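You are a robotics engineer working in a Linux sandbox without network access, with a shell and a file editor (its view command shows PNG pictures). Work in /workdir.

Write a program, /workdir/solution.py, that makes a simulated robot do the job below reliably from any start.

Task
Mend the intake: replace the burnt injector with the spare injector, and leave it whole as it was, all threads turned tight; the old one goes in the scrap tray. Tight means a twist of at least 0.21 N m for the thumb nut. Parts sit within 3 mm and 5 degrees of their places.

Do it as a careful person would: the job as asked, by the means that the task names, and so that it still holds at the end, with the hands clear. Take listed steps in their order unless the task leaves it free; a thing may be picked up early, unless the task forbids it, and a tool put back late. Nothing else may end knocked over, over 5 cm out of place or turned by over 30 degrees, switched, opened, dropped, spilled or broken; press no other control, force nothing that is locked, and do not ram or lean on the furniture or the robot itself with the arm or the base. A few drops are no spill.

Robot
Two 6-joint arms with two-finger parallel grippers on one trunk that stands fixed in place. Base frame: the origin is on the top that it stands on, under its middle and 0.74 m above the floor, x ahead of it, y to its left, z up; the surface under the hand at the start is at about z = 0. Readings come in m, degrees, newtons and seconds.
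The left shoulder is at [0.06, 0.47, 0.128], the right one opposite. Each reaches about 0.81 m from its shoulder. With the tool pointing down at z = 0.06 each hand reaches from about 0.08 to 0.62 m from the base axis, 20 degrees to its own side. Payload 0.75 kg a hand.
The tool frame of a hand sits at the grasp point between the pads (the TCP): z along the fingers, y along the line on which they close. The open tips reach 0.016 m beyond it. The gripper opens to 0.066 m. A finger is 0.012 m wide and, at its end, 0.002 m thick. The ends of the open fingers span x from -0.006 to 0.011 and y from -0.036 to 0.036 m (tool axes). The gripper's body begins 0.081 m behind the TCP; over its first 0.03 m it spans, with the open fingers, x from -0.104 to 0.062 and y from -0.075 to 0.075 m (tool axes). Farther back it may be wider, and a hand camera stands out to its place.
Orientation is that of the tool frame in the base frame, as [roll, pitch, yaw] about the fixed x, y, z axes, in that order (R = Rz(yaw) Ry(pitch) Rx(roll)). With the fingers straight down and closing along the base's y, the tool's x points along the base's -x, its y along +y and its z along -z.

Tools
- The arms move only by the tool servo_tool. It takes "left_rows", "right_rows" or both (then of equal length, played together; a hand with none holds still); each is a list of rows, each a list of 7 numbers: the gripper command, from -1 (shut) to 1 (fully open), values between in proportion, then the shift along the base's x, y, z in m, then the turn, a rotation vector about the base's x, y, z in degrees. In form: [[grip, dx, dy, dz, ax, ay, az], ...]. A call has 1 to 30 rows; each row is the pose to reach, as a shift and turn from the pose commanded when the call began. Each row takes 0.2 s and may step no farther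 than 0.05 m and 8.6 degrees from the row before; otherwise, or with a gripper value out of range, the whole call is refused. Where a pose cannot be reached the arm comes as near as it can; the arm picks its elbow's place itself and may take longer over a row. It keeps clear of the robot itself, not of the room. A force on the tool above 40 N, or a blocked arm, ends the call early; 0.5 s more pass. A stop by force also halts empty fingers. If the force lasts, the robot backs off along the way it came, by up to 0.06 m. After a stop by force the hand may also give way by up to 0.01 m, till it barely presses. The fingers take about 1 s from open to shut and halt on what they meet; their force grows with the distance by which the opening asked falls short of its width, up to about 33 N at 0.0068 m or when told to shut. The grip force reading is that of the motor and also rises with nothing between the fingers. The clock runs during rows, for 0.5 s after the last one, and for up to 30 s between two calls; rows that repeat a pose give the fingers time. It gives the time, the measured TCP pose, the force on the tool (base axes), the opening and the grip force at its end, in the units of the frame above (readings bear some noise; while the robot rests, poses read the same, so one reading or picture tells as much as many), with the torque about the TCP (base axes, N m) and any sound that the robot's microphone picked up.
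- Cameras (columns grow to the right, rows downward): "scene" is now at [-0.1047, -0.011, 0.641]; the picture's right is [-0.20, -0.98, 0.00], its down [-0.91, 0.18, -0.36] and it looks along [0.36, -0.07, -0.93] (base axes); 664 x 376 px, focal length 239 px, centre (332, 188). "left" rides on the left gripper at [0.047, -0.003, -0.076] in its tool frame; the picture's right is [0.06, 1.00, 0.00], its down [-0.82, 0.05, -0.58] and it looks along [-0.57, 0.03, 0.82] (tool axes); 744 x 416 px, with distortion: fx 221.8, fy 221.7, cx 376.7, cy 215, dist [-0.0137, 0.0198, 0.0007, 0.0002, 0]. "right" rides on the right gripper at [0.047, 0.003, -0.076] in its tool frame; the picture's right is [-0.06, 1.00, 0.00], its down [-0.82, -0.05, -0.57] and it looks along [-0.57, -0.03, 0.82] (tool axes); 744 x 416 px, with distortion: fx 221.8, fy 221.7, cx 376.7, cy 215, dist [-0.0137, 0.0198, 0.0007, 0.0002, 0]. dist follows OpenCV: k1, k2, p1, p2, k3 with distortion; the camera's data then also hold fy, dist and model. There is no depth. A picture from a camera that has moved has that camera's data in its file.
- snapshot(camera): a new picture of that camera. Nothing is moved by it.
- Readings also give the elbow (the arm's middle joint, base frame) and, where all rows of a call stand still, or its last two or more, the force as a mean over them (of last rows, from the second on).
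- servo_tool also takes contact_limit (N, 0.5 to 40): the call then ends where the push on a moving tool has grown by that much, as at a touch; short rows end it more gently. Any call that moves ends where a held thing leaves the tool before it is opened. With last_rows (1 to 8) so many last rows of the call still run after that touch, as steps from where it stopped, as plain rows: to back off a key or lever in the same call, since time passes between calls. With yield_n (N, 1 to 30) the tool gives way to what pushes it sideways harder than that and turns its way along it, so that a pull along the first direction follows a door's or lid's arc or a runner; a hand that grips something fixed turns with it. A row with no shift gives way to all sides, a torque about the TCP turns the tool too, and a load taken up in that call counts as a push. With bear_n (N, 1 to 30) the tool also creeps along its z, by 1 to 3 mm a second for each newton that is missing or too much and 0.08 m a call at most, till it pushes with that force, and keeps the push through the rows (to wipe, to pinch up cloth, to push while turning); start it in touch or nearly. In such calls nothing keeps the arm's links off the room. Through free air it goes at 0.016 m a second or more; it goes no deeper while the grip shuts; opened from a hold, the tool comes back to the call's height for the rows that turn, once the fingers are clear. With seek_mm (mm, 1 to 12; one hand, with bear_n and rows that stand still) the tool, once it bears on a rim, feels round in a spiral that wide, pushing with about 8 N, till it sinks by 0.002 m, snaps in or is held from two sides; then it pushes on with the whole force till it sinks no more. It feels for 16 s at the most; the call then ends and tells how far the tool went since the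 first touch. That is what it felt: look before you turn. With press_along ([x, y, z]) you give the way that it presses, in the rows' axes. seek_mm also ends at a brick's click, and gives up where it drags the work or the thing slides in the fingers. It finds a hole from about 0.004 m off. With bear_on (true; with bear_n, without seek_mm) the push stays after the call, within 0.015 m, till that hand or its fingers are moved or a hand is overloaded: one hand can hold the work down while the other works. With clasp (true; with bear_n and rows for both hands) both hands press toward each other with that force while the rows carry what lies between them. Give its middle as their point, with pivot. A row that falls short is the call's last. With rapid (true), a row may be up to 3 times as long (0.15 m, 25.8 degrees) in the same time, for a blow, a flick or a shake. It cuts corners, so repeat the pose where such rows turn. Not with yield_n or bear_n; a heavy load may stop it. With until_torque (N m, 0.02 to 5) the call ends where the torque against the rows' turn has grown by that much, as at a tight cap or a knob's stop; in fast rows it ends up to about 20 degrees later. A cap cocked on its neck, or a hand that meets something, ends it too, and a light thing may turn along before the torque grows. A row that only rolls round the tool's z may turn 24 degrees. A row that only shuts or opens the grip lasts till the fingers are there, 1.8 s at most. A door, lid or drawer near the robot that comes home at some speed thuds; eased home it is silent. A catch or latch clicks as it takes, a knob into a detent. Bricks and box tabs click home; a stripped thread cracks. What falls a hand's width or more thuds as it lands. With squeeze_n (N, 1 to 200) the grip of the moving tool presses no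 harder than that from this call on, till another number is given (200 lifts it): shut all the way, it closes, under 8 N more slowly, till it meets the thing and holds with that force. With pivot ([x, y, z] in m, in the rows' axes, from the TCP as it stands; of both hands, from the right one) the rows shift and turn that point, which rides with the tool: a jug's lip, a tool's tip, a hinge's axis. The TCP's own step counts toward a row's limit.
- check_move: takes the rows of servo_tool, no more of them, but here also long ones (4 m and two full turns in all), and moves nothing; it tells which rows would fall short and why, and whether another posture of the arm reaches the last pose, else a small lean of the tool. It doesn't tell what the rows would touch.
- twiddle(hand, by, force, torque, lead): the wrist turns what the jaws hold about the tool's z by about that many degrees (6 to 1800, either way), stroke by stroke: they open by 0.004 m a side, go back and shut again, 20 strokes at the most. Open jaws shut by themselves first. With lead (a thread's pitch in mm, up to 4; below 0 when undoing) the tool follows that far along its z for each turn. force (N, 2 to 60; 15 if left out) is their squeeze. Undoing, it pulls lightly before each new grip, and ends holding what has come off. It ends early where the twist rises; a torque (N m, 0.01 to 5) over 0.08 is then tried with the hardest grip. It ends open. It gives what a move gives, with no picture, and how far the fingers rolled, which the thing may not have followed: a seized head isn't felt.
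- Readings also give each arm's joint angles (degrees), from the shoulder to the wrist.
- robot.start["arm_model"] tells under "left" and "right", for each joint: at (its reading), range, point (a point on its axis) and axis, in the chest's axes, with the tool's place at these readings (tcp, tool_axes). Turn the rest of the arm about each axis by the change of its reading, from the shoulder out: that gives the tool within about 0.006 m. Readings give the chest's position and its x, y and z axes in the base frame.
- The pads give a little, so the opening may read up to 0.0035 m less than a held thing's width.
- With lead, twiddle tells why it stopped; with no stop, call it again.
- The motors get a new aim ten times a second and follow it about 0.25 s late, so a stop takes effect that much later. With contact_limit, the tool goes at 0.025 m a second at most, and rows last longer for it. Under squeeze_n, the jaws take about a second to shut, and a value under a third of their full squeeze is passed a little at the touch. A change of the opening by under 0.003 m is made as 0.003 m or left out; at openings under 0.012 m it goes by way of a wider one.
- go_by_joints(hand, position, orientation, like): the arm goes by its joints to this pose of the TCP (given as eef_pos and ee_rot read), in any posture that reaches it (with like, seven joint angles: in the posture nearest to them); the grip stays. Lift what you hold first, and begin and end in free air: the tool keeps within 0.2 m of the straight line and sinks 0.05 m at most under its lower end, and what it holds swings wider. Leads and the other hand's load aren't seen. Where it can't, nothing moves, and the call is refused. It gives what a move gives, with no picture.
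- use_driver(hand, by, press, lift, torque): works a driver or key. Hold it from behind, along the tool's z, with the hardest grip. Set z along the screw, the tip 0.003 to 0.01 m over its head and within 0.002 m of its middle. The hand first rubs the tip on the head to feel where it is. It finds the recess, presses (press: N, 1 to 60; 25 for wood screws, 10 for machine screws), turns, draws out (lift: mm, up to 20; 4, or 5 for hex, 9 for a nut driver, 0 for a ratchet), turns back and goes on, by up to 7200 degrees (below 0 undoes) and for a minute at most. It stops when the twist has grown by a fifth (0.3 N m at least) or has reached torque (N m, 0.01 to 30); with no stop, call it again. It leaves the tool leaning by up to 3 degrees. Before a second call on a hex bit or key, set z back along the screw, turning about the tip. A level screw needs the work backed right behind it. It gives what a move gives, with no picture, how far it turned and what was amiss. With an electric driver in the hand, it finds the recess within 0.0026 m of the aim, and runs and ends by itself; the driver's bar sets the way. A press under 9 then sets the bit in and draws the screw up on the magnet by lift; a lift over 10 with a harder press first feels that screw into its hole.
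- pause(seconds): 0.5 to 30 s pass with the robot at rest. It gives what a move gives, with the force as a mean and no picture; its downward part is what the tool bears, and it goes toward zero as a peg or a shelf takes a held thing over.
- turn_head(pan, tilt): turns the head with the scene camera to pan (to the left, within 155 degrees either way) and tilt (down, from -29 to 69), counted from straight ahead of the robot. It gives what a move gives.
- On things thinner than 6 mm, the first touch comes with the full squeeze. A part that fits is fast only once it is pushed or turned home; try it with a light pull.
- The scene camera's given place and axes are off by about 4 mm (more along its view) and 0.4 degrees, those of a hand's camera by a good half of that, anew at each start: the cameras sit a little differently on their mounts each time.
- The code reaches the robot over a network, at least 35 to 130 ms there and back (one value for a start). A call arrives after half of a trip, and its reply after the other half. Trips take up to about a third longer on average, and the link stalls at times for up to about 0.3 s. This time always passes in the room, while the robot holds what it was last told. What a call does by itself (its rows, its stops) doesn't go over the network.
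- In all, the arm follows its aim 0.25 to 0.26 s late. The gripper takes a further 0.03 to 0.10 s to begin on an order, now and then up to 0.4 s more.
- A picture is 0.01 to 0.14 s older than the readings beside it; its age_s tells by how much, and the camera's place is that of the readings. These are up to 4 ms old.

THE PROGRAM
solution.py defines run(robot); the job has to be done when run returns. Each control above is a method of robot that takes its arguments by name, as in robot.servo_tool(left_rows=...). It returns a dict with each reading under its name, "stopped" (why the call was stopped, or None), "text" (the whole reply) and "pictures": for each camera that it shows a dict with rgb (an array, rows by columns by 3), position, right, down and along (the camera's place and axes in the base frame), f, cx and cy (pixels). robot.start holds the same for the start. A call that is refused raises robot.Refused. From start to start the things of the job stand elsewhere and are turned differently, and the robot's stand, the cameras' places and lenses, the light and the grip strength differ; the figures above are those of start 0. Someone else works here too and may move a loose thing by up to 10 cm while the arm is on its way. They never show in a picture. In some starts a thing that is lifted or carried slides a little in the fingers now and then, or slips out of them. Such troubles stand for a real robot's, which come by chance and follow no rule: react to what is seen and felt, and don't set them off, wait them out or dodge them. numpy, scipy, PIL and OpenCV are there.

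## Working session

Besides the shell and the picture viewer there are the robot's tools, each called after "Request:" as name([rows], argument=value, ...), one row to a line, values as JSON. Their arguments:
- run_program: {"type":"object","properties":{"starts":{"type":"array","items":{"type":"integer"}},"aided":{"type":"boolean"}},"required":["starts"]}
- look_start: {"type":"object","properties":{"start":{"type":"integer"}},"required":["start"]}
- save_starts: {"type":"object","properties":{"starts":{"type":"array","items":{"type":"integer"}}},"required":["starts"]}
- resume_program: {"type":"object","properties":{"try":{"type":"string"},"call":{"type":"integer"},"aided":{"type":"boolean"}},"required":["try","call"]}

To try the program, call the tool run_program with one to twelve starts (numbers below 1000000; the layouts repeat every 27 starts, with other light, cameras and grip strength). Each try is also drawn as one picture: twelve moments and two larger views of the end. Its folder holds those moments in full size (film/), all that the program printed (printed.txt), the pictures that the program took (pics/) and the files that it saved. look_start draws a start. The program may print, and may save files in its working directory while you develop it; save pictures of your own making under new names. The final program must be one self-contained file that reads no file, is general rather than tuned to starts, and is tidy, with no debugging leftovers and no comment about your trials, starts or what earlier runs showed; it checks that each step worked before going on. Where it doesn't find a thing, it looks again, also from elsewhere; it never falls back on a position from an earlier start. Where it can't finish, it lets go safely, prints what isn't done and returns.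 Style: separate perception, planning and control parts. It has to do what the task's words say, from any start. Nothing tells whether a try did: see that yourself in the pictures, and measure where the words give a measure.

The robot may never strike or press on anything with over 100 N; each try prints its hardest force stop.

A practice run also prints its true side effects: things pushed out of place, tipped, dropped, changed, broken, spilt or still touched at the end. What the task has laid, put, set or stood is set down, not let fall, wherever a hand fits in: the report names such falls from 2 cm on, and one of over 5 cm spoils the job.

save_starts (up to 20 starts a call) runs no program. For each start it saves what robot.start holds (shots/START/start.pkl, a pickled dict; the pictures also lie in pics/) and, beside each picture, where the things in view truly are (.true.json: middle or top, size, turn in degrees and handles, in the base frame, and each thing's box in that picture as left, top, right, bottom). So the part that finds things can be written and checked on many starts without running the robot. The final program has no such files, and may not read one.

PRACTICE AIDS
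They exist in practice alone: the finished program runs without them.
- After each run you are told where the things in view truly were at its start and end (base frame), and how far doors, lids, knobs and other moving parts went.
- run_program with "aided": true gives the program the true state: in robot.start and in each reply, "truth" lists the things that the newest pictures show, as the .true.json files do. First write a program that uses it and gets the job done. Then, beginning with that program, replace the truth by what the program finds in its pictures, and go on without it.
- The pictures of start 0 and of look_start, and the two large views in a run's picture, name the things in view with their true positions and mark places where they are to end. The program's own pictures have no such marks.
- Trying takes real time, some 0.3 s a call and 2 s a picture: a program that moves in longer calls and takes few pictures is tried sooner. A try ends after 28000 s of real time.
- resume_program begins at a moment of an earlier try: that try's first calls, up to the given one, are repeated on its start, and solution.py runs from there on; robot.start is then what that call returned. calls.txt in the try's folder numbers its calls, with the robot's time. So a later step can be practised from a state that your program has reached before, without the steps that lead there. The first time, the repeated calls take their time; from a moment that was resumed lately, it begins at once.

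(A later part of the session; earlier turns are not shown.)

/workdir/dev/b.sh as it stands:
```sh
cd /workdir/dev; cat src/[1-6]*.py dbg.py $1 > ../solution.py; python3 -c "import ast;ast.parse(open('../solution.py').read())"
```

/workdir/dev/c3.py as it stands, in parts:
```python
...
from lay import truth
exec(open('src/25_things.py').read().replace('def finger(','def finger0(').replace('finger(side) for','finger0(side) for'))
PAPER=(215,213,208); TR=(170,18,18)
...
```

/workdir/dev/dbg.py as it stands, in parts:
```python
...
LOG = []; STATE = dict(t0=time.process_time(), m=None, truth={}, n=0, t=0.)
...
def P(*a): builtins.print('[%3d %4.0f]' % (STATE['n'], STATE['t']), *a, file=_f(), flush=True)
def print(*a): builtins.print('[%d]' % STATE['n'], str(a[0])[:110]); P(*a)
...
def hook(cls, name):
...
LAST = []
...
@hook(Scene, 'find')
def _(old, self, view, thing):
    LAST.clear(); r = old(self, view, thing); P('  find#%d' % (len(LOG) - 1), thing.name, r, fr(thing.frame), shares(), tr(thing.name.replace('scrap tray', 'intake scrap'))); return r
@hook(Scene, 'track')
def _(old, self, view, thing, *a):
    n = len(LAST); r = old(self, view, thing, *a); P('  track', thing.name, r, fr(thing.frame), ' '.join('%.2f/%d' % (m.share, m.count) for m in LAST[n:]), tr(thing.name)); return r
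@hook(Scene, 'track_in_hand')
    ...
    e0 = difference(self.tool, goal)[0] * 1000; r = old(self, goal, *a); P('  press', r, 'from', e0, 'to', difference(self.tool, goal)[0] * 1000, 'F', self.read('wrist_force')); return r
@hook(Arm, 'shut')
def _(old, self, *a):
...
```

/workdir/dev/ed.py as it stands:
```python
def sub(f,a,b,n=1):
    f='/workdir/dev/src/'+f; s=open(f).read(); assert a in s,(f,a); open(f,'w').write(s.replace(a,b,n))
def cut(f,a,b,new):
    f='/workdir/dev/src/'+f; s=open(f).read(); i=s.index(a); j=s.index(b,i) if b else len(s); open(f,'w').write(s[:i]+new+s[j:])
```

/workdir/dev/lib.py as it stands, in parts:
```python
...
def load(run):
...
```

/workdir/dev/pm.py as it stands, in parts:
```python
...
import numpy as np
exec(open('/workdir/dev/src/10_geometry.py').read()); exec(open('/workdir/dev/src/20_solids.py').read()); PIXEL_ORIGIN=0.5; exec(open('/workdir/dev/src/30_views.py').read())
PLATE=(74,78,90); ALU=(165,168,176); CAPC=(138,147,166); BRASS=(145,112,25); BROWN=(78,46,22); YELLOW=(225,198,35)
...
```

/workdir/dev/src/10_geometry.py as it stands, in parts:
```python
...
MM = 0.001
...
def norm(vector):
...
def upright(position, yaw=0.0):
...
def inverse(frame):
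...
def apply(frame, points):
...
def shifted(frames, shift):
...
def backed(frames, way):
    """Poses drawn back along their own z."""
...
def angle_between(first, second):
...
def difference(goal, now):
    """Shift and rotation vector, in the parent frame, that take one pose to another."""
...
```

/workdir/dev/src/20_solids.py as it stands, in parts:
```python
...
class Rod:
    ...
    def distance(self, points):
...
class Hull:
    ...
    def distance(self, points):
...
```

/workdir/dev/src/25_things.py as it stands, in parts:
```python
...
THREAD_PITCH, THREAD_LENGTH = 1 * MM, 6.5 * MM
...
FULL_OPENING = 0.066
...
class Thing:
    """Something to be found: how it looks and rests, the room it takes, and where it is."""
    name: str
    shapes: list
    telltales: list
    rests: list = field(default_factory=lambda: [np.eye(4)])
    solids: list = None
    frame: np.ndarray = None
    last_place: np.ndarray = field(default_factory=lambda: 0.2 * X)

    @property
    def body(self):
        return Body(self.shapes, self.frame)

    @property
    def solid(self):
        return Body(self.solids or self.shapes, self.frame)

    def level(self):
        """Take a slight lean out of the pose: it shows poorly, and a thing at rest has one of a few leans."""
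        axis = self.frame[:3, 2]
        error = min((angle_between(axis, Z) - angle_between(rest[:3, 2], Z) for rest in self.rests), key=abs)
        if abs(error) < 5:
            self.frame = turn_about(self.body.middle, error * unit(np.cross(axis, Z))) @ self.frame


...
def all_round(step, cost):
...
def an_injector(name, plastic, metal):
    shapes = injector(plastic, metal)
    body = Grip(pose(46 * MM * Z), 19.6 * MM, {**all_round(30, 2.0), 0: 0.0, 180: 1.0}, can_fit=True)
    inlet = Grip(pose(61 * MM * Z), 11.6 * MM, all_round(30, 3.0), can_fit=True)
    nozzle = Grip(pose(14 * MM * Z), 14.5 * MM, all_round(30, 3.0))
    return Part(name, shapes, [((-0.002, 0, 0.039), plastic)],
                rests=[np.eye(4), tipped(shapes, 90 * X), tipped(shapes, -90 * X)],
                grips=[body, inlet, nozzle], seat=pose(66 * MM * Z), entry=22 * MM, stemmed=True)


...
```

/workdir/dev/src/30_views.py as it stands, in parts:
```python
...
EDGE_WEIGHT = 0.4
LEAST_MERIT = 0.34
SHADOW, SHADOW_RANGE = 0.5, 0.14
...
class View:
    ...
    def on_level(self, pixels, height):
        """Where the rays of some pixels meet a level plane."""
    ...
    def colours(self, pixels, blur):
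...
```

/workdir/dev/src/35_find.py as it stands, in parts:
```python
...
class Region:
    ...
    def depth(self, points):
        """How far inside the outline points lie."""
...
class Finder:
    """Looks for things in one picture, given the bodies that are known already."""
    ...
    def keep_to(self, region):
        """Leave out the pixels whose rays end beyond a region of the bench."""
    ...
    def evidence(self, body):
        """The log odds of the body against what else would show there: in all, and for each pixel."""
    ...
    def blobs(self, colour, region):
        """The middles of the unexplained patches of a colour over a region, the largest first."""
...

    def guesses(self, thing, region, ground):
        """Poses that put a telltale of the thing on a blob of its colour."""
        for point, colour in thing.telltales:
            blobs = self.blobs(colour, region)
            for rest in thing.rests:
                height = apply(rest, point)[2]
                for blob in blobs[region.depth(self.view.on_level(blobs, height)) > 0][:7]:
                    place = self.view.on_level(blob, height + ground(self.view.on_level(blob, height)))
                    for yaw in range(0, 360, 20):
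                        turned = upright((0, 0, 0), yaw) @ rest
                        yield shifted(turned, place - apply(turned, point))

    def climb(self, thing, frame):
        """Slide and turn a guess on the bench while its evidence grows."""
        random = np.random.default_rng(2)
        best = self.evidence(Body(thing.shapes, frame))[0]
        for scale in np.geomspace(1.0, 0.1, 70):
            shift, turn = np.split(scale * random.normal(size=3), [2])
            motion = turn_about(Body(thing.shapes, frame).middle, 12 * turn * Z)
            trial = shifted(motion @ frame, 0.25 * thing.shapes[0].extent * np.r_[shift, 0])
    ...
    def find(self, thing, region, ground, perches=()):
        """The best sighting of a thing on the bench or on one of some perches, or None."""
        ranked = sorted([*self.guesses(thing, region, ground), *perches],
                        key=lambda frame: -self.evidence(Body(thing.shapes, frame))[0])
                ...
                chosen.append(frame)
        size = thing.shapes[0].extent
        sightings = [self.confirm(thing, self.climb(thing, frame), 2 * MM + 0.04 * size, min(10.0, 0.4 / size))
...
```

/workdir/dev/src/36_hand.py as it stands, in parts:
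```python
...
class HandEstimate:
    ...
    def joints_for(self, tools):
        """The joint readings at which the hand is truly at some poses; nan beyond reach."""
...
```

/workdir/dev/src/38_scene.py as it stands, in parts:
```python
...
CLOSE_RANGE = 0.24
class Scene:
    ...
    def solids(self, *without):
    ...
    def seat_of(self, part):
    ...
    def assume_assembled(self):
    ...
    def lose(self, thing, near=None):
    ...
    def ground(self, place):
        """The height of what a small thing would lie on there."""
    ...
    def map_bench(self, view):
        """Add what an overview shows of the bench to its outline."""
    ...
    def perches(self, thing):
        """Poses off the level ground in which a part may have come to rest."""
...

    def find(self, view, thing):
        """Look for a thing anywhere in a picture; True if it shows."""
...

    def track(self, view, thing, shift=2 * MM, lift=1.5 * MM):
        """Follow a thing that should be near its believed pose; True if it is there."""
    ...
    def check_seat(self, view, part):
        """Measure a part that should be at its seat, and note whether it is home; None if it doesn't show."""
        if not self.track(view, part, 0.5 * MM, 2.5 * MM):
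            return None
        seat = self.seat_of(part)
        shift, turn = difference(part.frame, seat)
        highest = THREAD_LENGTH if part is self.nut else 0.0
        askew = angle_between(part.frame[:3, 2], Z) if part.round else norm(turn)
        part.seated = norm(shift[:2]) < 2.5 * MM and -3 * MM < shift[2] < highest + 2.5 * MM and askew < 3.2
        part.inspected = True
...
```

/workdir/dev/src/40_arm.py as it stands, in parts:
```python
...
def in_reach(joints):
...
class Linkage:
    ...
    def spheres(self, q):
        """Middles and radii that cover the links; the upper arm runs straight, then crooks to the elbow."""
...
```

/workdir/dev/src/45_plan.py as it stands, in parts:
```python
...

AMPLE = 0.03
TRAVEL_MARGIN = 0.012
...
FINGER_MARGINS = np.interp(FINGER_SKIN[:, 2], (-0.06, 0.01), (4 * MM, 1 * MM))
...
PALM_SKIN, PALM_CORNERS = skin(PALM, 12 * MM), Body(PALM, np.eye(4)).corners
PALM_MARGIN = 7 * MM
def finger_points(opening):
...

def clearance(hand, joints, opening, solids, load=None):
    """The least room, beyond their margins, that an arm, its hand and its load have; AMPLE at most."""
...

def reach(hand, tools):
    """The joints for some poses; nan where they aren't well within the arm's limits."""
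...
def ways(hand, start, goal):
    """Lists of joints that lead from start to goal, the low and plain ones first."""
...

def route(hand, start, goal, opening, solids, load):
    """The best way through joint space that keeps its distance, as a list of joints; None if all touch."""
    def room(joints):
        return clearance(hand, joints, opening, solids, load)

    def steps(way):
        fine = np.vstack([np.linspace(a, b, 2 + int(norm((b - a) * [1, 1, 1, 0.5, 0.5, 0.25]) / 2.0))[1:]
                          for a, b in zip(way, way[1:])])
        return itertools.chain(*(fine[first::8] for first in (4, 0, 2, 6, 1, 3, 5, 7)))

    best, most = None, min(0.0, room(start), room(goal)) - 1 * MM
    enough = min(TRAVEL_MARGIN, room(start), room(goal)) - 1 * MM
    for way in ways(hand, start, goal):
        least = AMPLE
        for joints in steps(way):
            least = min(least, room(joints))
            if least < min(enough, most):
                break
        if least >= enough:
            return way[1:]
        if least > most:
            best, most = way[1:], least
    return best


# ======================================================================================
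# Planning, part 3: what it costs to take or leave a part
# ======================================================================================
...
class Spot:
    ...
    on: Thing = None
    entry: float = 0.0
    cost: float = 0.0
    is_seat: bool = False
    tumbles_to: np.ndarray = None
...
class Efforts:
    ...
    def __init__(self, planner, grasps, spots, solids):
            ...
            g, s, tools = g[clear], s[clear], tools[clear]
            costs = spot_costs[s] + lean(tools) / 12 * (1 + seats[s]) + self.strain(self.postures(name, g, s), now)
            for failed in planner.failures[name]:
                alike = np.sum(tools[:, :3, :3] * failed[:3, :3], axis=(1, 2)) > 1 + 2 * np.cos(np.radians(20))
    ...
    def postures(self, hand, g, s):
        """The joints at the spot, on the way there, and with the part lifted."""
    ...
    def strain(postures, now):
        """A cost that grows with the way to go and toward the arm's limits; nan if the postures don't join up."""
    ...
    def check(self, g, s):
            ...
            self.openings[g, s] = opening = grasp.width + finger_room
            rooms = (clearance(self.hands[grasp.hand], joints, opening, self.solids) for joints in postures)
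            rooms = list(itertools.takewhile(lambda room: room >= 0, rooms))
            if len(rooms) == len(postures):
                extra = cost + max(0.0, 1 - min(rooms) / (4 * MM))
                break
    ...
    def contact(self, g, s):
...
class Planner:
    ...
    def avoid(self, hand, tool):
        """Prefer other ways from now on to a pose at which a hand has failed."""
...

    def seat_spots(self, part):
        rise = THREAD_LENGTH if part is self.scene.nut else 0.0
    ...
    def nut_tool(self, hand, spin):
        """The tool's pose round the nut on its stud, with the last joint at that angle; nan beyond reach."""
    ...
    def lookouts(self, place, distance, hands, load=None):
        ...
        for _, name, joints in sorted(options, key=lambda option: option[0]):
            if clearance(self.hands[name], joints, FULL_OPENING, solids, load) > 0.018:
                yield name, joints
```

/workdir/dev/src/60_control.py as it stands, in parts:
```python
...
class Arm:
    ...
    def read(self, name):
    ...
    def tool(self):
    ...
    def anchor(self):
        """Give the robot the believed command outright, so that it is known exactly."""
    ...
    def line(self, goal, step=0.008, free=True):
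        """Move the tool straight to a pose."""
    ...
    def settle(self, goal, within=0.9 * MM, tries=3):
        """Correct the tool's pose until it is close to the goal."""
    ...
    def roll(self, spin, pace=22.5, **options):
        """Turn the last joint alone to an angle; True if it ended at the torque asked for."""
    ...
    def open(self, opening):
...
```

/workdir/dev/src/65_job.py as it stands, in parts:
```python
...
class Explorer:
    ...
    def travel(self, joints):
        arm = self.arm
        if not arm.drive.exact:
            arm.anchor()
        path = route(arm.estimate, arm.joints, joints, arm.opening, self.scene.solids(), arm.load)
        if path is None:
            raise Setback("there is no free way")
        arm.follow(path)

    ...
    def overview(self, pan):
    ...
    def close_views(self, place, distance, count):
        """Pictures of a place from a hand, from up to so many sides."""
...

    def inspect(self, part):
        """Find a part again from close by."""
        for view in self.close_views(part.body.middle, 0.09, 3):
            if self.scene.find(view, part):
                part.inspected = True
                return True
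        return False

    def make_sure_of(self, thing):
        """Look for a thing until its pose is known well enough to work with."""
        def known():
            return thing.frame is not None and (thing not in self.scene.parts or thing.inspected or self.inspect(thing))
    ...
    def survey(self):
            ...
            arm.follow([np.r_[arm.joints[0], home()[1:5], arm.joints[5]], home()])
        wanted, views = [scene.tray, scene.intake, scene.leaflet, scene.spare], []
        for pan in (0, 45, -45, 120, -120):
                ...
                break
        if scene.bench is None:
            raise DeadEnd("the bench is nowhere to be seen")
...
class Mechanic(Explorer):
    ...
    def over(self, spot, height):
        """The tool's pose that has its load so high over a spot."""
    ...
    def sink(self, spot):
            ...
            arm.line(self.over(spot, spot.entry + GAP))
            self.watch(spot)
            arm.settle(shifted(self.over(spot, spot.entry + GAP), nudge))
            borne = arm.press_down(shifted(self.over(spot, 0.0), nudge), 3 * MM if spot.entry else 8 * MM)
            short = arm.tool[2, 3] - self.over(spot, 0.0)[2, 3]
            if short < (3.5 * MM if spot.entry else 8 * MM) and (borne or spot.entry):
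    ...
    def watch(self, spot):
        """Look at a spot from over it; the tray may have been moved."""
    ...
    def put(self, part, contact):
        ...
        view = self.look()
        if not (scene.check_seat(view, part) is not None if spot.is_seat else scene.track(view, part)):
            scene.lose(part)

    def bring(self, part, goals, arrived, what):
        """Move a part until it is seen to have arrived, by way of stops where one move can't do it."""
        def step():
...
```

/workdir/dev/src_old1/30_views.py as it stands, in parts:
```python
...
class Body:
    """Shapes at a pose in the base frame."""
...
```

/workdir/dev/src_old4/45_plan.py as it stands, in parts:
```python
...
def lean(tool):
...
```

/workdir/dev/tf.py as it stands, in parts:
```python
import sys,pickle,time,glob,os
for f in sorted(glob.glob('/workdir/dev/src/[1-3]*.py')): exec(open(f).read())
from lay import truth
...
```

```bash
cd /workdir/dev; cp -r src src_old5; cat > /tmp/e.py <<'E'
import sys; sys.path.insert(0,'/workdir/dev')
from ed import *
cut('45_plan.py','def clearance(','def reach(','''def rooms(hand, joints, opening, solids, load=None):
    """The room, beyond their margins, that fingers and load, palm and links each have to the bench and each solid."""
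    tool, (links, radii) = hand.tool(joints), hand.linkage.spheres(joints)
    carried = load.corners if load else np.zeros((0, 3))
    points = np.vstack([links, apply(tool, np.vstack([PALM_SKIN, finger_points(opening), carried]))])
    margins = np.r_[radii, np.full(len(PALM_SKIN), PALM_MARGIN), FINGER_MARGINS, FINGER_MARGINS, np.zeros(len(carried))]
    gaps = np.vstack([points[:, 2], np.full((len(solids), len(points)), np.inf)])
    for gap, body in zip(gaps[1:], solids):
        local, corners = apply(inverse(body.frame), points), np.vstack([shape.corners for shape in body.shapes])
        near = np.maximum(corners.min(0) - local, local - corners.max(0)).max(1) < margins + AMPLE
        if near.any():
            gap[near] = body.distance(points[near])
    return np.minimum(AMPLE, np.minimum.reduceat(gaps - margins, [0, len(links), len(links) + len(PALM_SKIN)], axis=1))


''')
sub('45_plan.py','AMPLE = 0.03','AMPLE = 0.02')
cut('45_plan.py','def route(','# =====','''def route(hand, start, goal, opening, solids, load):
    """The best way through joint space that keeps its distance, as a list of joints; None if all touch."""
    def room(joints):
        return rooms(hand, joints, opening, solids, load)

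    def steps(way):
        fine = np.vstack([np.linspace(a, b, 2 + int(norm((b - a) * [1, 1, 1, 0.5, 0.5, 0.25]) / 2.0))[1:]
                          for a, b in zip(way, way[1:])])
        return itertools.chain(*(fine[first::8] for first in (4, 0, 2, 6, 1, 3, 5, 7)))

    ends = np.minimum(room(start), room(goal))
    wanted, needed = np.minimum(ends, TRAVEL_MARGIN) - 1.5 * MM, np.minimum(ends - 3 * MM, 0)
    best, least = None, np.inf
    for way in ways(hand, start, goal):
        lack = 0.0
        for there in map(room, steps(way)):
            lack = max(lack, (wanted - there).max()) if np.all(there > needed) else np.inf
            if lack >= least:
                break
        if lack < least:
            best, least = way[1:], lack
        if least == 0:
            break
    return best


''')
sub('45_plan.py','''            rooms = (clearance(self.hands[grasp.hand], joints, opening, self.solids) for joints in postures)
            rooms = list(itertools.takewhile(lambda room: room >= 0, rooms))
            if len(rooms) == len(postures):
                extra = cost + max(0.0, 1 - min(rooms) / (4 * MM))''','''            gaps = (rooms(self.hands[grasp.hand], joints, opening, self.solids).min() for joints in postures)
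            gaps = list(itertools.takewhile(lambda gap: gap >= 0, gaps))
            if len(gaps) == len(postures):
                extra = cost + max(0.0, 1 - min(gaps) / (4 * MM))''')
sub('45_plan.py','clearance(self.hands[name], joints, FULL_OPENING, solids, load) > 0.018','rooms(self.hands[name], joints, FULL_OPENING, solids, load).min() > 0.018')
sub('45_plan.py','''    def seat_spots(self, part):''','''    def has_room(self, hand, tool, opening):
        """Whether a hand can still go to a pose that has moved since it was planned."""
        joints = self.hands[hand].joints_for(tool)
        return in_reach(joints) and rooms(self.hands[hand], joints, opening, self.scene.solids()).min() > -3 * MM

    def seat_spots(self, part):''')

# finder: the best few guesses for each way to rest
cut('35_find.py','    def guesses(','    def climb(','''    def guesses(self, thing, rest, blobs, region, ground):
        """Poses that put a telltale of the thing, resting one way, on a blob of its colour."""
        for (point, _), found in zip(thing.telltales, blobs):
            height = apply(rest, point)[2]
            for blob in found[region.depth(self.view.on_level(found, height)) > 0][:7]:
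                place = self.view.on_level(blob, height + ground(self.view.on_level(blob, height)))
                for yaw in range(0, 360, 20):
                    turned = upright((0, 0, 0), yaw) @ rest
                    yield shifted(turned, place - apply(turned, point))

    def shortlist(self, thing, frames, count):
        """So many poses that differ from each other, the likeliest by their colours."""
        chosen = []
        for frame in sorted(frames, key=lambda frame: -self.evidence(Body(thing.shapes, frame))[0]):
            if len(chosen) < count and all(norm(frame[:3, 3] - other[:3, 3]) > max(0.02, thing.shapes[0].extent)
                                           or thing.angle(frame, other) > 50 for other in chosen):
                chosen.append(frame)
        return chosen

''')
cut('35_find.py','        ranked = sorted(','        size = thing','''        blobs, chosen = [self.blobs(colour, region) for _, colour in thing.telltales], self.shortlist(thing, perches, 2)
        for rest in thing.rests:
            chosen += self.shortlist(thing, self.guesses(thing, rest, blobs, region, ground), 1 + 4 // len(thing.rests) or 2)
''')
sub('35_find.py','1 + 4 // len(thing.rests) or 2)','count)')
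sub('35_find.py','''        blobs, chosen = [self.blobs(colour, region) for _, colour in thing.telltales], self.shortlist(thing, perches, 2)
''','''        blobs = [self.blobs(colour, region) for _, colour in thing.telltales]
        chosen, count = self.shortlist(thing, perches, 2), max(2, 6 // len(thing.rests))
''')
sub('25_things.py','''    solids: list = None
''','''    solids: list = None
    round: bool = False
''')
sub('25_things.py','''    entry: float = 0.0
    round: bool = False
''','''    entry: float = 0.0
''')
sub('25_things.py','''    def level(self):''','''    def angle(self, first, second):
        """How far two poses of the thing are turned against each other; a round thing's spin doesn't count."""
        return angle_between(first[:3, 2], second[:3, 2]) if self.round else norm(difference(first, second)[1])

    def level(self):''')
sub('25_things.py','{**all_round(30, 2.0), 0: 0.0, 180: 1.0}','{**all_round(15, 2.0), 0: 0.0, 180: 1.0}')
cut('38_scene.py','    def find(','    def track(','''    def find(self, view, thing, least=0.0):
        """Look for a thing anywhere in a picture; returns the merit of the sighting, or 0 without a better one."""
        finder = Finder(view, self.solids(thing) + view.own)
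        if thing is self.leaflet:
            finder.keep_to(self.bench)
        sighting = finder.find(thing, self.bench, self.ground, self.perches(thing))
        if sighting is None or sighting.merit < least:
            return 0.0
        thing.frame = sighting.frame
        if thing in self.parts:
            thing.seated = False
            thing.inspected = norm(thing.body.middle - view.eye) < CLOSE_RANGE and sighting.merit > PLAIN_MERIT
            if view.own:
                self.track(view, thing)
        return sighting.merit

''')
sub('30_views.py','LEAST_MERIT = 0.34','LEAST_MERIT, PLAIN_MERIT = 0.34, 0.55')
sub('38_scene.py','''        if not self.track(view, part, 0.5 * MM, 2.5 * MM):
            return None
        seat = self.seat_of(part)
        shift, turn = difference(part.frame, seat)
        highest = THREAD_LENGTH if part is self.nut else 0.0
        askew = angle_between(part.frame[:3, 2], Z) if part.round else norm(turn)
''','''        if not self.track(view, part, 0.5 * MM, 2.5 * MM):
            return None
        self.track(view, part, 0.5 * MM, 0.5 * MM)
        seat = self.seat_of(part)
        shift, askew = part.frame[:3, 3] - seat[:3, 3], part.angle(part.frame, seat)
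        highest = THREAD_LENGTH if part is self.nut else 0.0
''')
cut('65_job.py','    def inspect(','    def make_sure_of(','''    def inspect(self, part):
        """Find a part again from close by, and from other sides too unless it shows plainly."""
        best = 0.0
        for view in self.close_views(part.body.middle, 0.09, 3):
            best = max(best, self.scene.find(view, part, best))
            if best > PLAIN_MERIT:
                break
        part.inspected = best > 0
        return part.inspected

''')
sub('65_job.py','''            self.watch(spot)
            arm.settle(''','''            self.watch(spot)
            if not self.planner.has_room(arm.hand, self.over(spot, 0.0), arm.opening):
                break
            arm.settle(''')
sub('65_job.py','''        if not (scene.check_seat(view, part) is not None if spot.is_seat else scene.track(view, part)):
            scene.lose(part)
''','''        if not (scene.check_seat(view, part) is not None if spot.is_seat else scene.track(view, part)):
            scene.lose(part)
        if spot.is_seat and not part.seated:
            self.planner.avoid(arm.hand, spot.frame @ contact.grasp.frame)
''')
sub('65_job.py','''        if not arm.drive.exact:
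            arm.anchor()
        if abs(arm.joints[5] - spin) > 5:
            arm.roll(spin)
''','''        if not arm.drive.exact:
            arm.anchor()
        if abs(arm.joints[5] - spin) > 5:
            arm.line(backed(self.planner.nut_tool(arm.hand, arm.joints[5]), 6 * MM))
            arm.roll(spin)
''')
E
python3 /tmp/e.py; grep -n "clearance" src/*.py *.py | head; python3 - <<'E'
s=open('/workdir/dev/dbg.py').read()
s=s.replace("""def _(old, self, view, thing):
    LAST.clear(); r = old(self, view, thing); P('  find#%d' % (len(LOG) - 1), thing.name, r,""","""def _(old, self, view, thing, *a):
    LAST.clear(); r = old(self, view, thing, *a); P('  find#%d' % (len(LOG) - 1), thing.name, round(r, 2),""")
s=s.replace("@hook(Arm, 'shut')","""@hook(Arm, 'settle')
def _(old, self, goal, *a, **k):
    STATE['errs'] = [difference(self.tool, goal)[0] * 1000]; STATE['goal'] = goal; r = old(self, goal, *a, **k); P('  settle', *STATE['errs']); STATE['goal'] = None; return r
@hook(Arm, 'line')
def _(old, self, *a, **k):
    r = old(self, *a, **k)
    if STATE.get('goal') is not None: STATE['errs'].append(difference(self.tool, STATE['goal'])[0] * 1000)
    return r
@hook(Arm, 'shut')""")
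open('/workdir/dev/dbg.py','w').write(s)
E
cat tfa.sh tf.py
```

```text
a2.py:10:  for q in np.linspace(a,b,12): t=hand.tool(q); print(t[:3,3]*1000,'%.0f'%lean(t),'%.1f'%(1000*clearance(hand,q,.041,sc.solids())))
lib.py:36:        cs=[clearance(hand,j,g.width+FINGER_ROOM,[])]+[clearance(hand,j,g.width+FINGER_ROOM,[b]) for b in solids]
s1.py:15:    c=clearance(h,j,0.066,sc.robot); ok=reach(h,p) is not None
export OMP_NUM_THREADS=1 OPENBLAS_NUM_THREADS=1; (python3 tf.py $(seq 0 17) > /tmp/a.txt 2>&1 &  python3 tf.py $(seq 18 27) 30 32 33 37 40 50 51 77 104 > /tmp/b.txt 2>&1; wait); cat /tmp/a.txt /tmp/b.txt
import sys,pickle,time,glob,os
for f in sorted(glob.glob('/workdir/dev/src/[1-3]*.py')): exec(open(f).read())
from lay import truth
np.set_printoptions(suppress=True,precision=1,linewidth=200)
def err(s,T,sym=360):
    if s is None: return 'NONE'
    if T is None: return '? %s %.0f c%.2f s%.2f'%(s.frame[:2,3]*1000,heading(s.frame[:,0]),s.colour,s.merit)
    d=norm((s.frame[:3,3]-T[:3,3])[:2])*1000; a=(heading(s.frame[:,0])-heading(T[:,0])+sym/2)%sym-sym/2
    return '%5.1f %5.1f c%.2f s%.2f%s'%(d,a,s.colour,s.merit,' !!' if d>15 or abs(a)>25 else '')
for i in map(int,sys.argv[1:]):
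    t0=time.time(); st=pickle.load(open(f'/workdir/shots/{i}/start.pkl','rb')); t=truth(i); v=View(st['pictures']['scene'])
    n=t['thumb nut']; F=upright([*n['centre'][:2],0],n['yaw']+90)@pose((0,.036,0)); T=t['intake scrap']; L=t.get('injector change leaflet'); S=t['spare injector']
    known=[Body(MAST,np.eye(4)),Body(ARM_FOOT,pose((.06,.47,0))),Body(ARM_FOOT,pose((.06,-.47,0)))]
    tray=Thing('tray',TRAY,[((0,0,.03),RED)]); intake=Thing('intake',INTAKE,[((-.032,.046,.012),RED),((0,-.036,.157),BRASS)])
    leaf=Thing('l',LEAFLET,[((x,y,z),PAPER) for x in (-.1,0,.1) for y,z in ((-.05,.08),(.03,0))]); sp=an_injector('s',YELLOW,(140,140,140))
    out=[]; R=Region(Finder(v,known).bench_places()); G=lambda p:0.
    s=Finder(v,known).find(tray,R,G); out.append(err(s,upright([*T['top'][:2],0],T['yaw']),180))
    if s: known.append(Body(TRAY,s.frame))
    s=Finder(v,known).find(intake,R,G); out.append(err(s,F))
    if s: known+=[Body(INTAKE,s.frame),Body(NUT,s.frame@pose((0,-.036,.128))),Body(CAP,s.frame@pose((0,0,.121)))]
    f=Finder(v,known); f.keep_to(R); s=f.find(leaf,R,G); out.append(err(s,L and upright([*L['centre'][:2],0],L['yaw'])))
    if s: known.append(Body(LEAFLET,s.frame))
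    s=Finder(v,known).find(sp,R,G); out.append(err(s,upright([*S['centre'][:2],0],S['yaw']+90)@pose((.007,0,0)))+(' lying' if s and s.frame[2,2]<.5 else ''))
    print('%3d'%i,' | '.join(out),'%.0fs'%(time.time()-t0),flush=True)
```

```bash
cd /workdir/dev; cat > /tmp/e.py <<'E'
import sys; sys.path.insert(0,'/workdir/dev')
from ed import *
sub('25_things.py','{**all_round(15, 2.0), 0: 0.0, 180: 1.0}','{0: 0.0, 180: 1.0, **dict.fromkeys((-12, 12, 168, 192), 2.0)}')
E
python3 /tmp/e.py; sh tfa.sh; (export OMP_NUM_THREADS=1; python3 tp.py $(seq 0 13) > /tmp/a.txt 2>&1 & python3 tp.py $(seq 14 26) > /tmp/b.txt 2>&1; wait); cat /tmp/a.txt /tmp/b.txt | grep -v "lean  0 yaw.*lean  0  routes 3/[0-9]* 3/" | cut -c1-170
```

```text
  0   3.5  -0.2 c1.11 s0.91 |   2.5  -0.3 c0.70 s0.66 |   4.1  -0.5 c0.95 s0.84 |   1.7  -0.7 c0.87 s0.85 13s
  1   1.6  -0.3 c1.06 s0.81 |   0.8  -0.1 c0.82 s0.70 | NONE |   1.5   0.2 c0.90 s0.80 14s
  2   7.1  -0.1 c1.12 s0.89 |   6.7  -0.1 c0.75 s0.62 |   7.6  -0.2 c0.93 s0.86 |   6.1  -4.0 c0.79 s0.68 14s
  3   8.1   0.3 c0.91 s0.95 |   8.7  -0.1 c0.65 s0.56 |   8.8  -0.0 c0.64 s0.81 |  15.7  23.6 c0.61 s0.37 !! 12s
  4   4.7  -0.2 c1.14 s0.75 |   2.8  -0.2 c0.84 s0.68 |   4.3  -0.5 c0.95 s0.90 |   2.4  -4.3 c0.89 s0.75 15s
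  5   5.2  -0.1 c0.97 s0.96 |   5.4  -0.0 c0.69 s0.67 |   4.9  -0.3 c0.61 s0.81 |   6.6  -4.3 c0.85 s0.64 11s
  6   5.2  -0.3 c1.11 s0.76 |   3.5  -0.3 c0.70 s0.55 |   5.0  -0.6 c0.87 s0.78 |   1.3  14.3 c0.83 s0.63 12s
  7   2.5  -0.1 c1.16 s0.93 |   1.1   0.1 c0.68 s0.71 |   2.3  -0.1 c0.95 s0.89 |   0.4   0.1 c0.81 s0.79 11s
  8  10.0  -0.1 c1.15 s0.90 |  10.0  -0.2 c0.74 s0.65 |  10.8  -0.1 c0.98 s0.74 |  10.0  -0.6 c0.98 s0.82 14s
  9  10.3  -0.1 c1.11 s0.77 |   8.1   0.1 c0.78 s0.69 |   9.0  -0.4 c0.97 s0.92 |   8.7   0.9 c0.73 s0.74 15s
 10   5.9   0.1 c1.08 s0.90 |   6.8   0.9 c0.62 s0.61 | ? [-198.3   78.5] 88 c1.03 s0.60 |   9.2   2.2 c0.59 s0.69 13s
 11   3.8  -0.1 c1.08 s0.81 |   0.9  -0.4 c0.73 s0.63 |   2.0  -0.5 c0.95 s0.90 |   2.0  -3.1 c0.73 s0.75 11s
 12   7.7  -0.5 c0.99 s0.70 |   2.8  -0.3 c0.60 s0.61 |   3.2  -1.2 c0.75 s0.48 |   3.0   0.2 c0.86 s0.71 14s
 13   5.8  -0.6 c1.05 s0.90 |   5.6   0.1 c0.63 s0.67 | NONE |   5.3  -2.5 c0.67 s0.76 9s
 14   8.0   0.3 c1.14 s0.77 |   8.1   0.0 c0.75 s0.66 |   9.0   0.3 c1.06 s0.72 | NONE 11s
 15   4.4   0.3 c1.04 s0.82 |   4.0   0.2 c0.74 s0.69 |   3.4   1.0 c0.92 s0.73 |   5.2  -0.3 c0.74 s0.68 13s
 16   5.2  -0.2 c1.12 s0.93 |   3.0  -0.4 c0.76 s0.66 | ? [405.3  28.5] -106 c1.00 s0.83 |  29.5 -91.9 c0.21 s0.44 !! lying 13s
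 17   3.4   0.1 c1.07 s0.91 |   0.8   0.2 c0.74 s0.70 |   2.3   0.9 c0.82 s0.56 |   1.1 -15.4 c0.56 s0.69 10s
 18  10.2  -0.1 c1.13 s0.92 |   9.1  -0.2 c0.81 s0.70 |  10.4  -0.0 c0.96 s0.88 |   8.6  -1.7 c0.77 s0.82 14s
 19   1.5  -0.6 c1.16 s0.76 |   1.5   0.0 c0.71 s0.64 |   1.4  -0.0 c0.92 s0.87 |   1.1   0.8 c0.81 s0.66 13s
 20   8.3  -0.4 c1.12 s0.95 |   7.2  -0.1 c0.78 s0.65 |   6.9  -0.3 c0.76 s0.77 |   6.9   1.7 c0.90 s0.82 14s
 21   2.8   0.2 c1.16 s0.88 |   1.3  -0.0 c0.79 s0.64 |   2.2   0.2 c0.93 s0.77 |   1.2  -1.7 c0.96 s0.78 13s
 22   8.4   0.2 c1.11 s0.92 |   8.5  -0.2 c0.71 s0.63 |   8.4  -0.8 c0.91 s0.67 |   8.2   3.5 c0.81 s0.73 13s
 23   8.5   0.3 c1.14 s0.96 |   8.9  -0.2 c0.74 s0.65 | ? [381.1 -16.7] -109 c1.00 s0.94 |  31.0 -90.7 c1.00 s0.68 !! lying 12s
 24   5.4  -0.2 c1.12 s0.81 |   3.0  -0.3 c0.71 s0.60 | ? [431.3  -0.5] -80 c1.01 s0.62 |   4.5   2.8 c0.88 s0.66 12s
 25  14.1  -0.3 c1.05 s0.76 |  10.4  -0.2 c0.72 s0.63 |  10.6  -1.0 c1.01 s0.80 |  10.0   4.8 c0.70 s0.72 12s
 26   3.5  -0.2 c1.02 s0.77 |   3.9  -0.1 c0.76 s0.62 |   3.2   0.6 c0.91 s0.84 |   3.6  -3.8 c0.81 s0.78 12s
 27   1.7  -0.2 c1.13 s0.94 |   2.7  -0.2 c0.77 s0.69 |   3.3  -0.3 c0.97 s0.91 |   3.1   1.2 c0.90 s0.79 15s
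 30   6.3   0.4 c0.95 s0.93 |   4.0   0.1 c0.70 s0.68 |   4.1   0.3 c0.61 s0.61 |   7.4 -102.5 c0.11 s0.46 !! 11s
 32   3.9   0.0 c0.94 s0.98 |   5.2   0.1 c0.67 s0.57 |   6.2  -0.1 c0.52 s0.88 |   5.3   4.4 c0.86 s0.68 10s
 33   4.2  -0.2 c1.13 s0.86 |   3.2  -0.2 c0.79 s0.61 |   3.2  -0.4 c1.00 s0.85 |  29.3  32.6 c0.69 s0.49 !! lying 12s
 37   4.8  -0.2 c1.01 s0.87 |   1.7   0.3 c0.69 s0.67 | ? [-202.7   75. ] 87 c0.92 s0.64 |   1.6  -3.9 c0.57 s0.77 11s
 40   6.4  -0.6 c1.11 s0.86 |   7.3   0.3 c0.65 s0.62 | ? [-335.8  387.9] 139 c0.85 s0.37 |   7.1  -2.2 c0.74 s0.79 13s
 50   9.3   0.5 c1.10 s0.82 |   4.0  -0.3 c0.72 s0.63 | ? [375.2 -15.8] -110 c1.01 s0.69 |  31.0 -91.1 c1.07 s0.68 !! lying 13s
 51   6.3  -0.1 c1.09 s0.85 |   2.8  -0.2 c0.70 s0.62 | ? [429.3   1.4] -79 c1.01 s0.70 |  47.4 -157.7 c0.55 s0.53 !! lying 9s
 77   2.8   0.4 c1.16 s0.93 |   3.9  -0.2 c0.71 s0.54 | ? [379.3 -23.5] -108 c1.02 s0.67 |  28.3 -90.3 c1.08 s0.68 !! lying 11s
104   4.4   0.2 c1.15 s0.96 |   4.9  -0.3 c0.79 s0.73 | ? [377.6 -19.3] -109 c0.98 s0.96 |  29.8 -92.6 c1.03 s0.66 !! lying 14s
0 [120.  50.   0.] y0 t0 Strokes(hand='left', tight_end=np.int64(-160), loose_end=np.int64(160)) 481
1 [120.  50.   0.] y0 t0 Strokes(hand='left', tight_end=np.int64(-160), loose_end=np.int64(160)) 475
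2 [120. -50.   0.] y0 t0 Strokes(hand='right', tight_end=np.int64(160), loose_end=np.int64(-160)) 486
3 [380.  50.   0.] y180 t0 Strokes(hand='left', tight_end=np.int64(-160), loose_end=np.int64(160)) 388
    spare injector  right w12+13 lean 30 yaw   27 -> [380.  50.  66.] y180 t0 lean 30  routes 3/369 3/180 0.4+0.0+0.2s
4 [120.  50.   0.] y0 t0 Strokes(hand='left', tight_end=np.int64(-160), loose_end=np.int64(160)) 461
5 [ 380. -150.    0.] y180 t0 Strokes(hand='right', tight_end=np.int64(160), loose_end=np.int64(-160)) 260
    burnt injector  left  w12+13 lean 60 yaw   90 -> [404. 162.   4.] y131 t0 lean 60  routes 3/369 3/238 2.6+0.5+0.5s
6 [120. -50.   0.] y0 t0 Strokes(hand='right', tight_end=np.int64(160), loose_end=np.int64(-160)) 486
7 [120.  50.   0.] y0 t0 Strokes(hand='left', tight_end=np.int64(-160), loose_end=np.int64(160)) 420
8 [120.   0.   0.] y0 t0 Strokes(hand='right', tight_end=np.int64(160), loose_end=np.int64(-160)) 469
9 [120.  50.   0.] y0 t0 Strokes(hand='left', tight_end=np.int64(-160), loose_end=np.int64(160)) 447
10 [ 30. 100.   0.] y180 t0 Strokes(hand='left', tight_end=np.int64(-48), loose_end=np.int64(160)) 239
11 [120.  50.   0.] y0 t0 Strokes(hand='left', tight_end=np.int64(-160), loose_end=np.int64(160)) 466
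    spare injector  left  w12+13 lean 15 yaw  111 -> [120.  50.  66.] y0 t0 lean 15  routes 3/369 3/188 0.6+0.0+0.3s
12 [120.  50.   0.] y0 t0 Strokes(hand='left', tight_end=np.int64(-160), loose_end=np.int64(160)) 434
13 [ 30. 100.   0.] y180 t0 Strokes(hand='left', tight_end=np.int64(-48), loose_end=np.int64(160)) 187
14 [120. -50.   0.] y0 t0 Strokes(hand='right', tight_end=np.int64(160), loose_end=np.int64(-160)) 468
15 [120.  50.   0.] y0 t0 Strokes(hand='left', tight_end=np.int64(-160), loose_end=np.int64(160)) 452
16 [120. -50.   0.] y0 t0 Strokes(hand='right', tight_end=np.int64(160), loose_end=np.int64(-160)) 487
17 [120.  50.   0.] y0 t0 Strokes(hand='left', tight_end=np.int64(-160), loose_end=np.int64(160)) 429
18 [120.  50.   0.] y0 t0 Strokes(hand='left', tight_end=np.int64(-160), loose_end=np.int64(160)) 472
19 [120.  50.   0.] y0 t0 Strokes(hand='left', tight_end=np.int64(-160), loose_end=np.int64(160)) 459
20 [120.  50.   0.] y0 t0 Strokes(hand='left', tight_end=np.int64(-160), loose_end=np.int64(160)) 463
21 [120.  50.   0.] y0 t0 Strokes(hand='left', tight_end=np.int64(-160), loose_end=np.int64(160)) 440
22 [120. -50.   0.] y0 t0 Strokes(hand='right', tight_end=np.int64(160), loose_end=np.int64(-160)) 499
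    thumb nut       right w28+13 lean  0 yaw -150 -> [ 260. -280.    0.] y90 t0 lean  0  routes 3/218 5/369 1.3+1.1+0.8s
23 [120. 100.   0.] y0 t0 Strokes(hand='left', tight_end=np.int64(-160), loose_end=np.int64(160)) 469
    burnt injector  left  w20+13 lean 15 yaw   -0 -> [  30. -151.    4.] y-85 t0 lean 15  routes 3/176 3/220 0.5+0.1+0.8s
    spare injector  left  w12+13 lean 30 yaw  137 -> [300. 440.   0.] y-90 t0 lean 60 STOP routes 3/106 3/138 0.4+0.4+0.6s
24 [120. -50.   0.] y0 t0 Strokes(hand='right', tight_end=np.int64(160), loose_end=np.int64(-160)) 427
25 [120.  50.   0.] y0 t0 Strokes(hand='left', tight_end=np.int64(-160), loose_end=np.int64(160)) 439
26 [120.  50.   0.] y0 t0 Strokes(hand='left', tight_end=np.int64(-160), loose_end=np.int64(160)) 498
```

```bash
cd /workdir/runs; grep -h "find#.*leaflet" 026_start40/dbg.txt 026_start37/dbg.txt 025_start23/dbg.txt | cut -c1-200; grep -h "find#.*leaflet" 0*_start13/dbg.txt 0*_start1/dbg.txt| cut -c1-200;  cd ../dev; python3 - <<'E'
import pickle,cv2,numpy as np
L=pickle.load(open('/workdir/runs/026_start40/log.pkl','rb'))
ims=[l['rgb'] for l in L if 'head' in l['tag']]; print([l['tag'] for l in L if 'head' in l['tag']])
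while len(ims)%2: ims.append(ims[0]*0)
cv2.imwrite('/tmp/a.png',np.vstack([np.hstack(ims[k:k+2]) for k in range(0,len(ims),2)])[...,::-1])
E
```

```text
[  4    6]   find#0 leaflet False None 0.39/56 0.21/38 0.00/0 0.00/0 0.57/100 
[  6   15]   find#1 leaflet True [-267.   154.2    0.2] y85.1 t0.0 0.56/183 0.23/294 0.56/183 0.21/294 0.56/183 
[  4    6]   find#0 leaflet True [-205.7   76.9   -0.1] y87.5 t0.0 0.32/104 0.94/119 0.23/135 0.20/89 0.21/125 
[  4    4]   find#0 leaflet True [381.9 -17.5   0.3] y-108.8 t0.0 0.26/216 0.92/231 0.93/230 0.93/230 0.22/189 
[  4    4]   find#0 leaflet True [-278.1  173.6    0. ] y91.3 t0.0 0.27/96 0.45/72 0.27/94 0.17/83 0.44/72 
['4 head0', '6 head45']grep: 0*_start1/dbg.txt: No such file or directory
```

View /tmp/a.png

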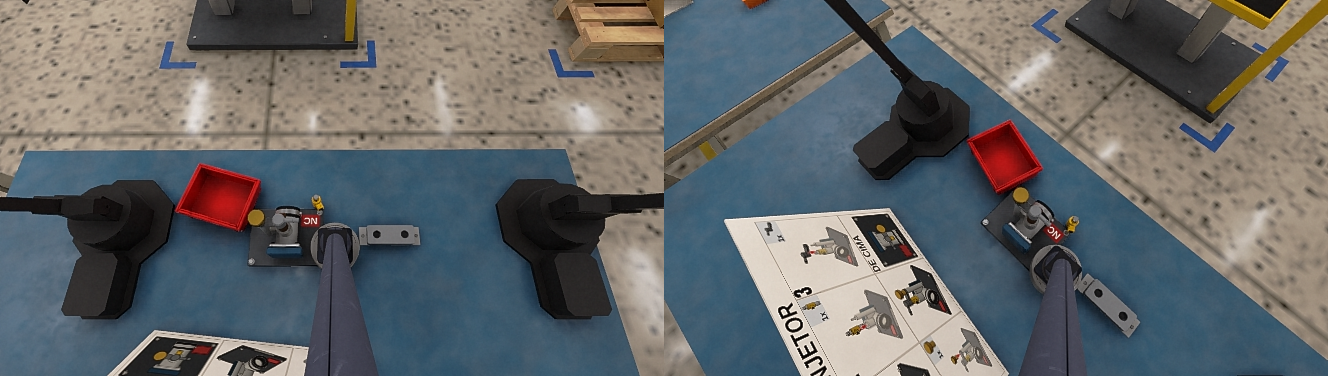

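```bash
cd /workdir/dev; cat > /tmp/e.py <<'E'
import sys; sys.path.insert(0,'/workdir/dev')
from ed import *
cut('65_job.py','        wanted, views = [scene.tray','        if scene.bench is None:','''        merits, views = dict.fromkeys([scene.tray, scene.intake, scene.leaflet, scene.spare], 0.0), []
        for pan in (0, 45, -45, 120, -120):
            views.append(self.overview(pan))
            scene.map_bench(views[-1])
            for thing, merit in merits.items():
                if scene.bench and merit < PLAIN_MERIT:
                    merits[thing] = max(merit, scene.find(views[-1], thing, merit))
                    if thing is scene.intake and merits[thing]:
                        scene.assume_assembled()
            if min(merits.values()) >= PLAIN_MERIT:
                break
''')
sub('45_plan.py','''            costs = spot_costs[s] + lean(tools) / 12 * (1 + seats[s]) + self.strain(self.postures(name, g, s), now)
''','''            costs = spot_costs[s] + (lean(tools) / 15 + (lean(tools) / 35) ** 2) * (1 + seats[s])
            costs += self.strain(self.postures(name, g, s), now)
''')
E
python3 /tmp/e.py; (echo "MIS_PARTS=['fuel cap','thumb nut']"; cat mis.py) > /tmp/x.py; sh b.sh /tmp/x.py
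```

```text
(no output)
```

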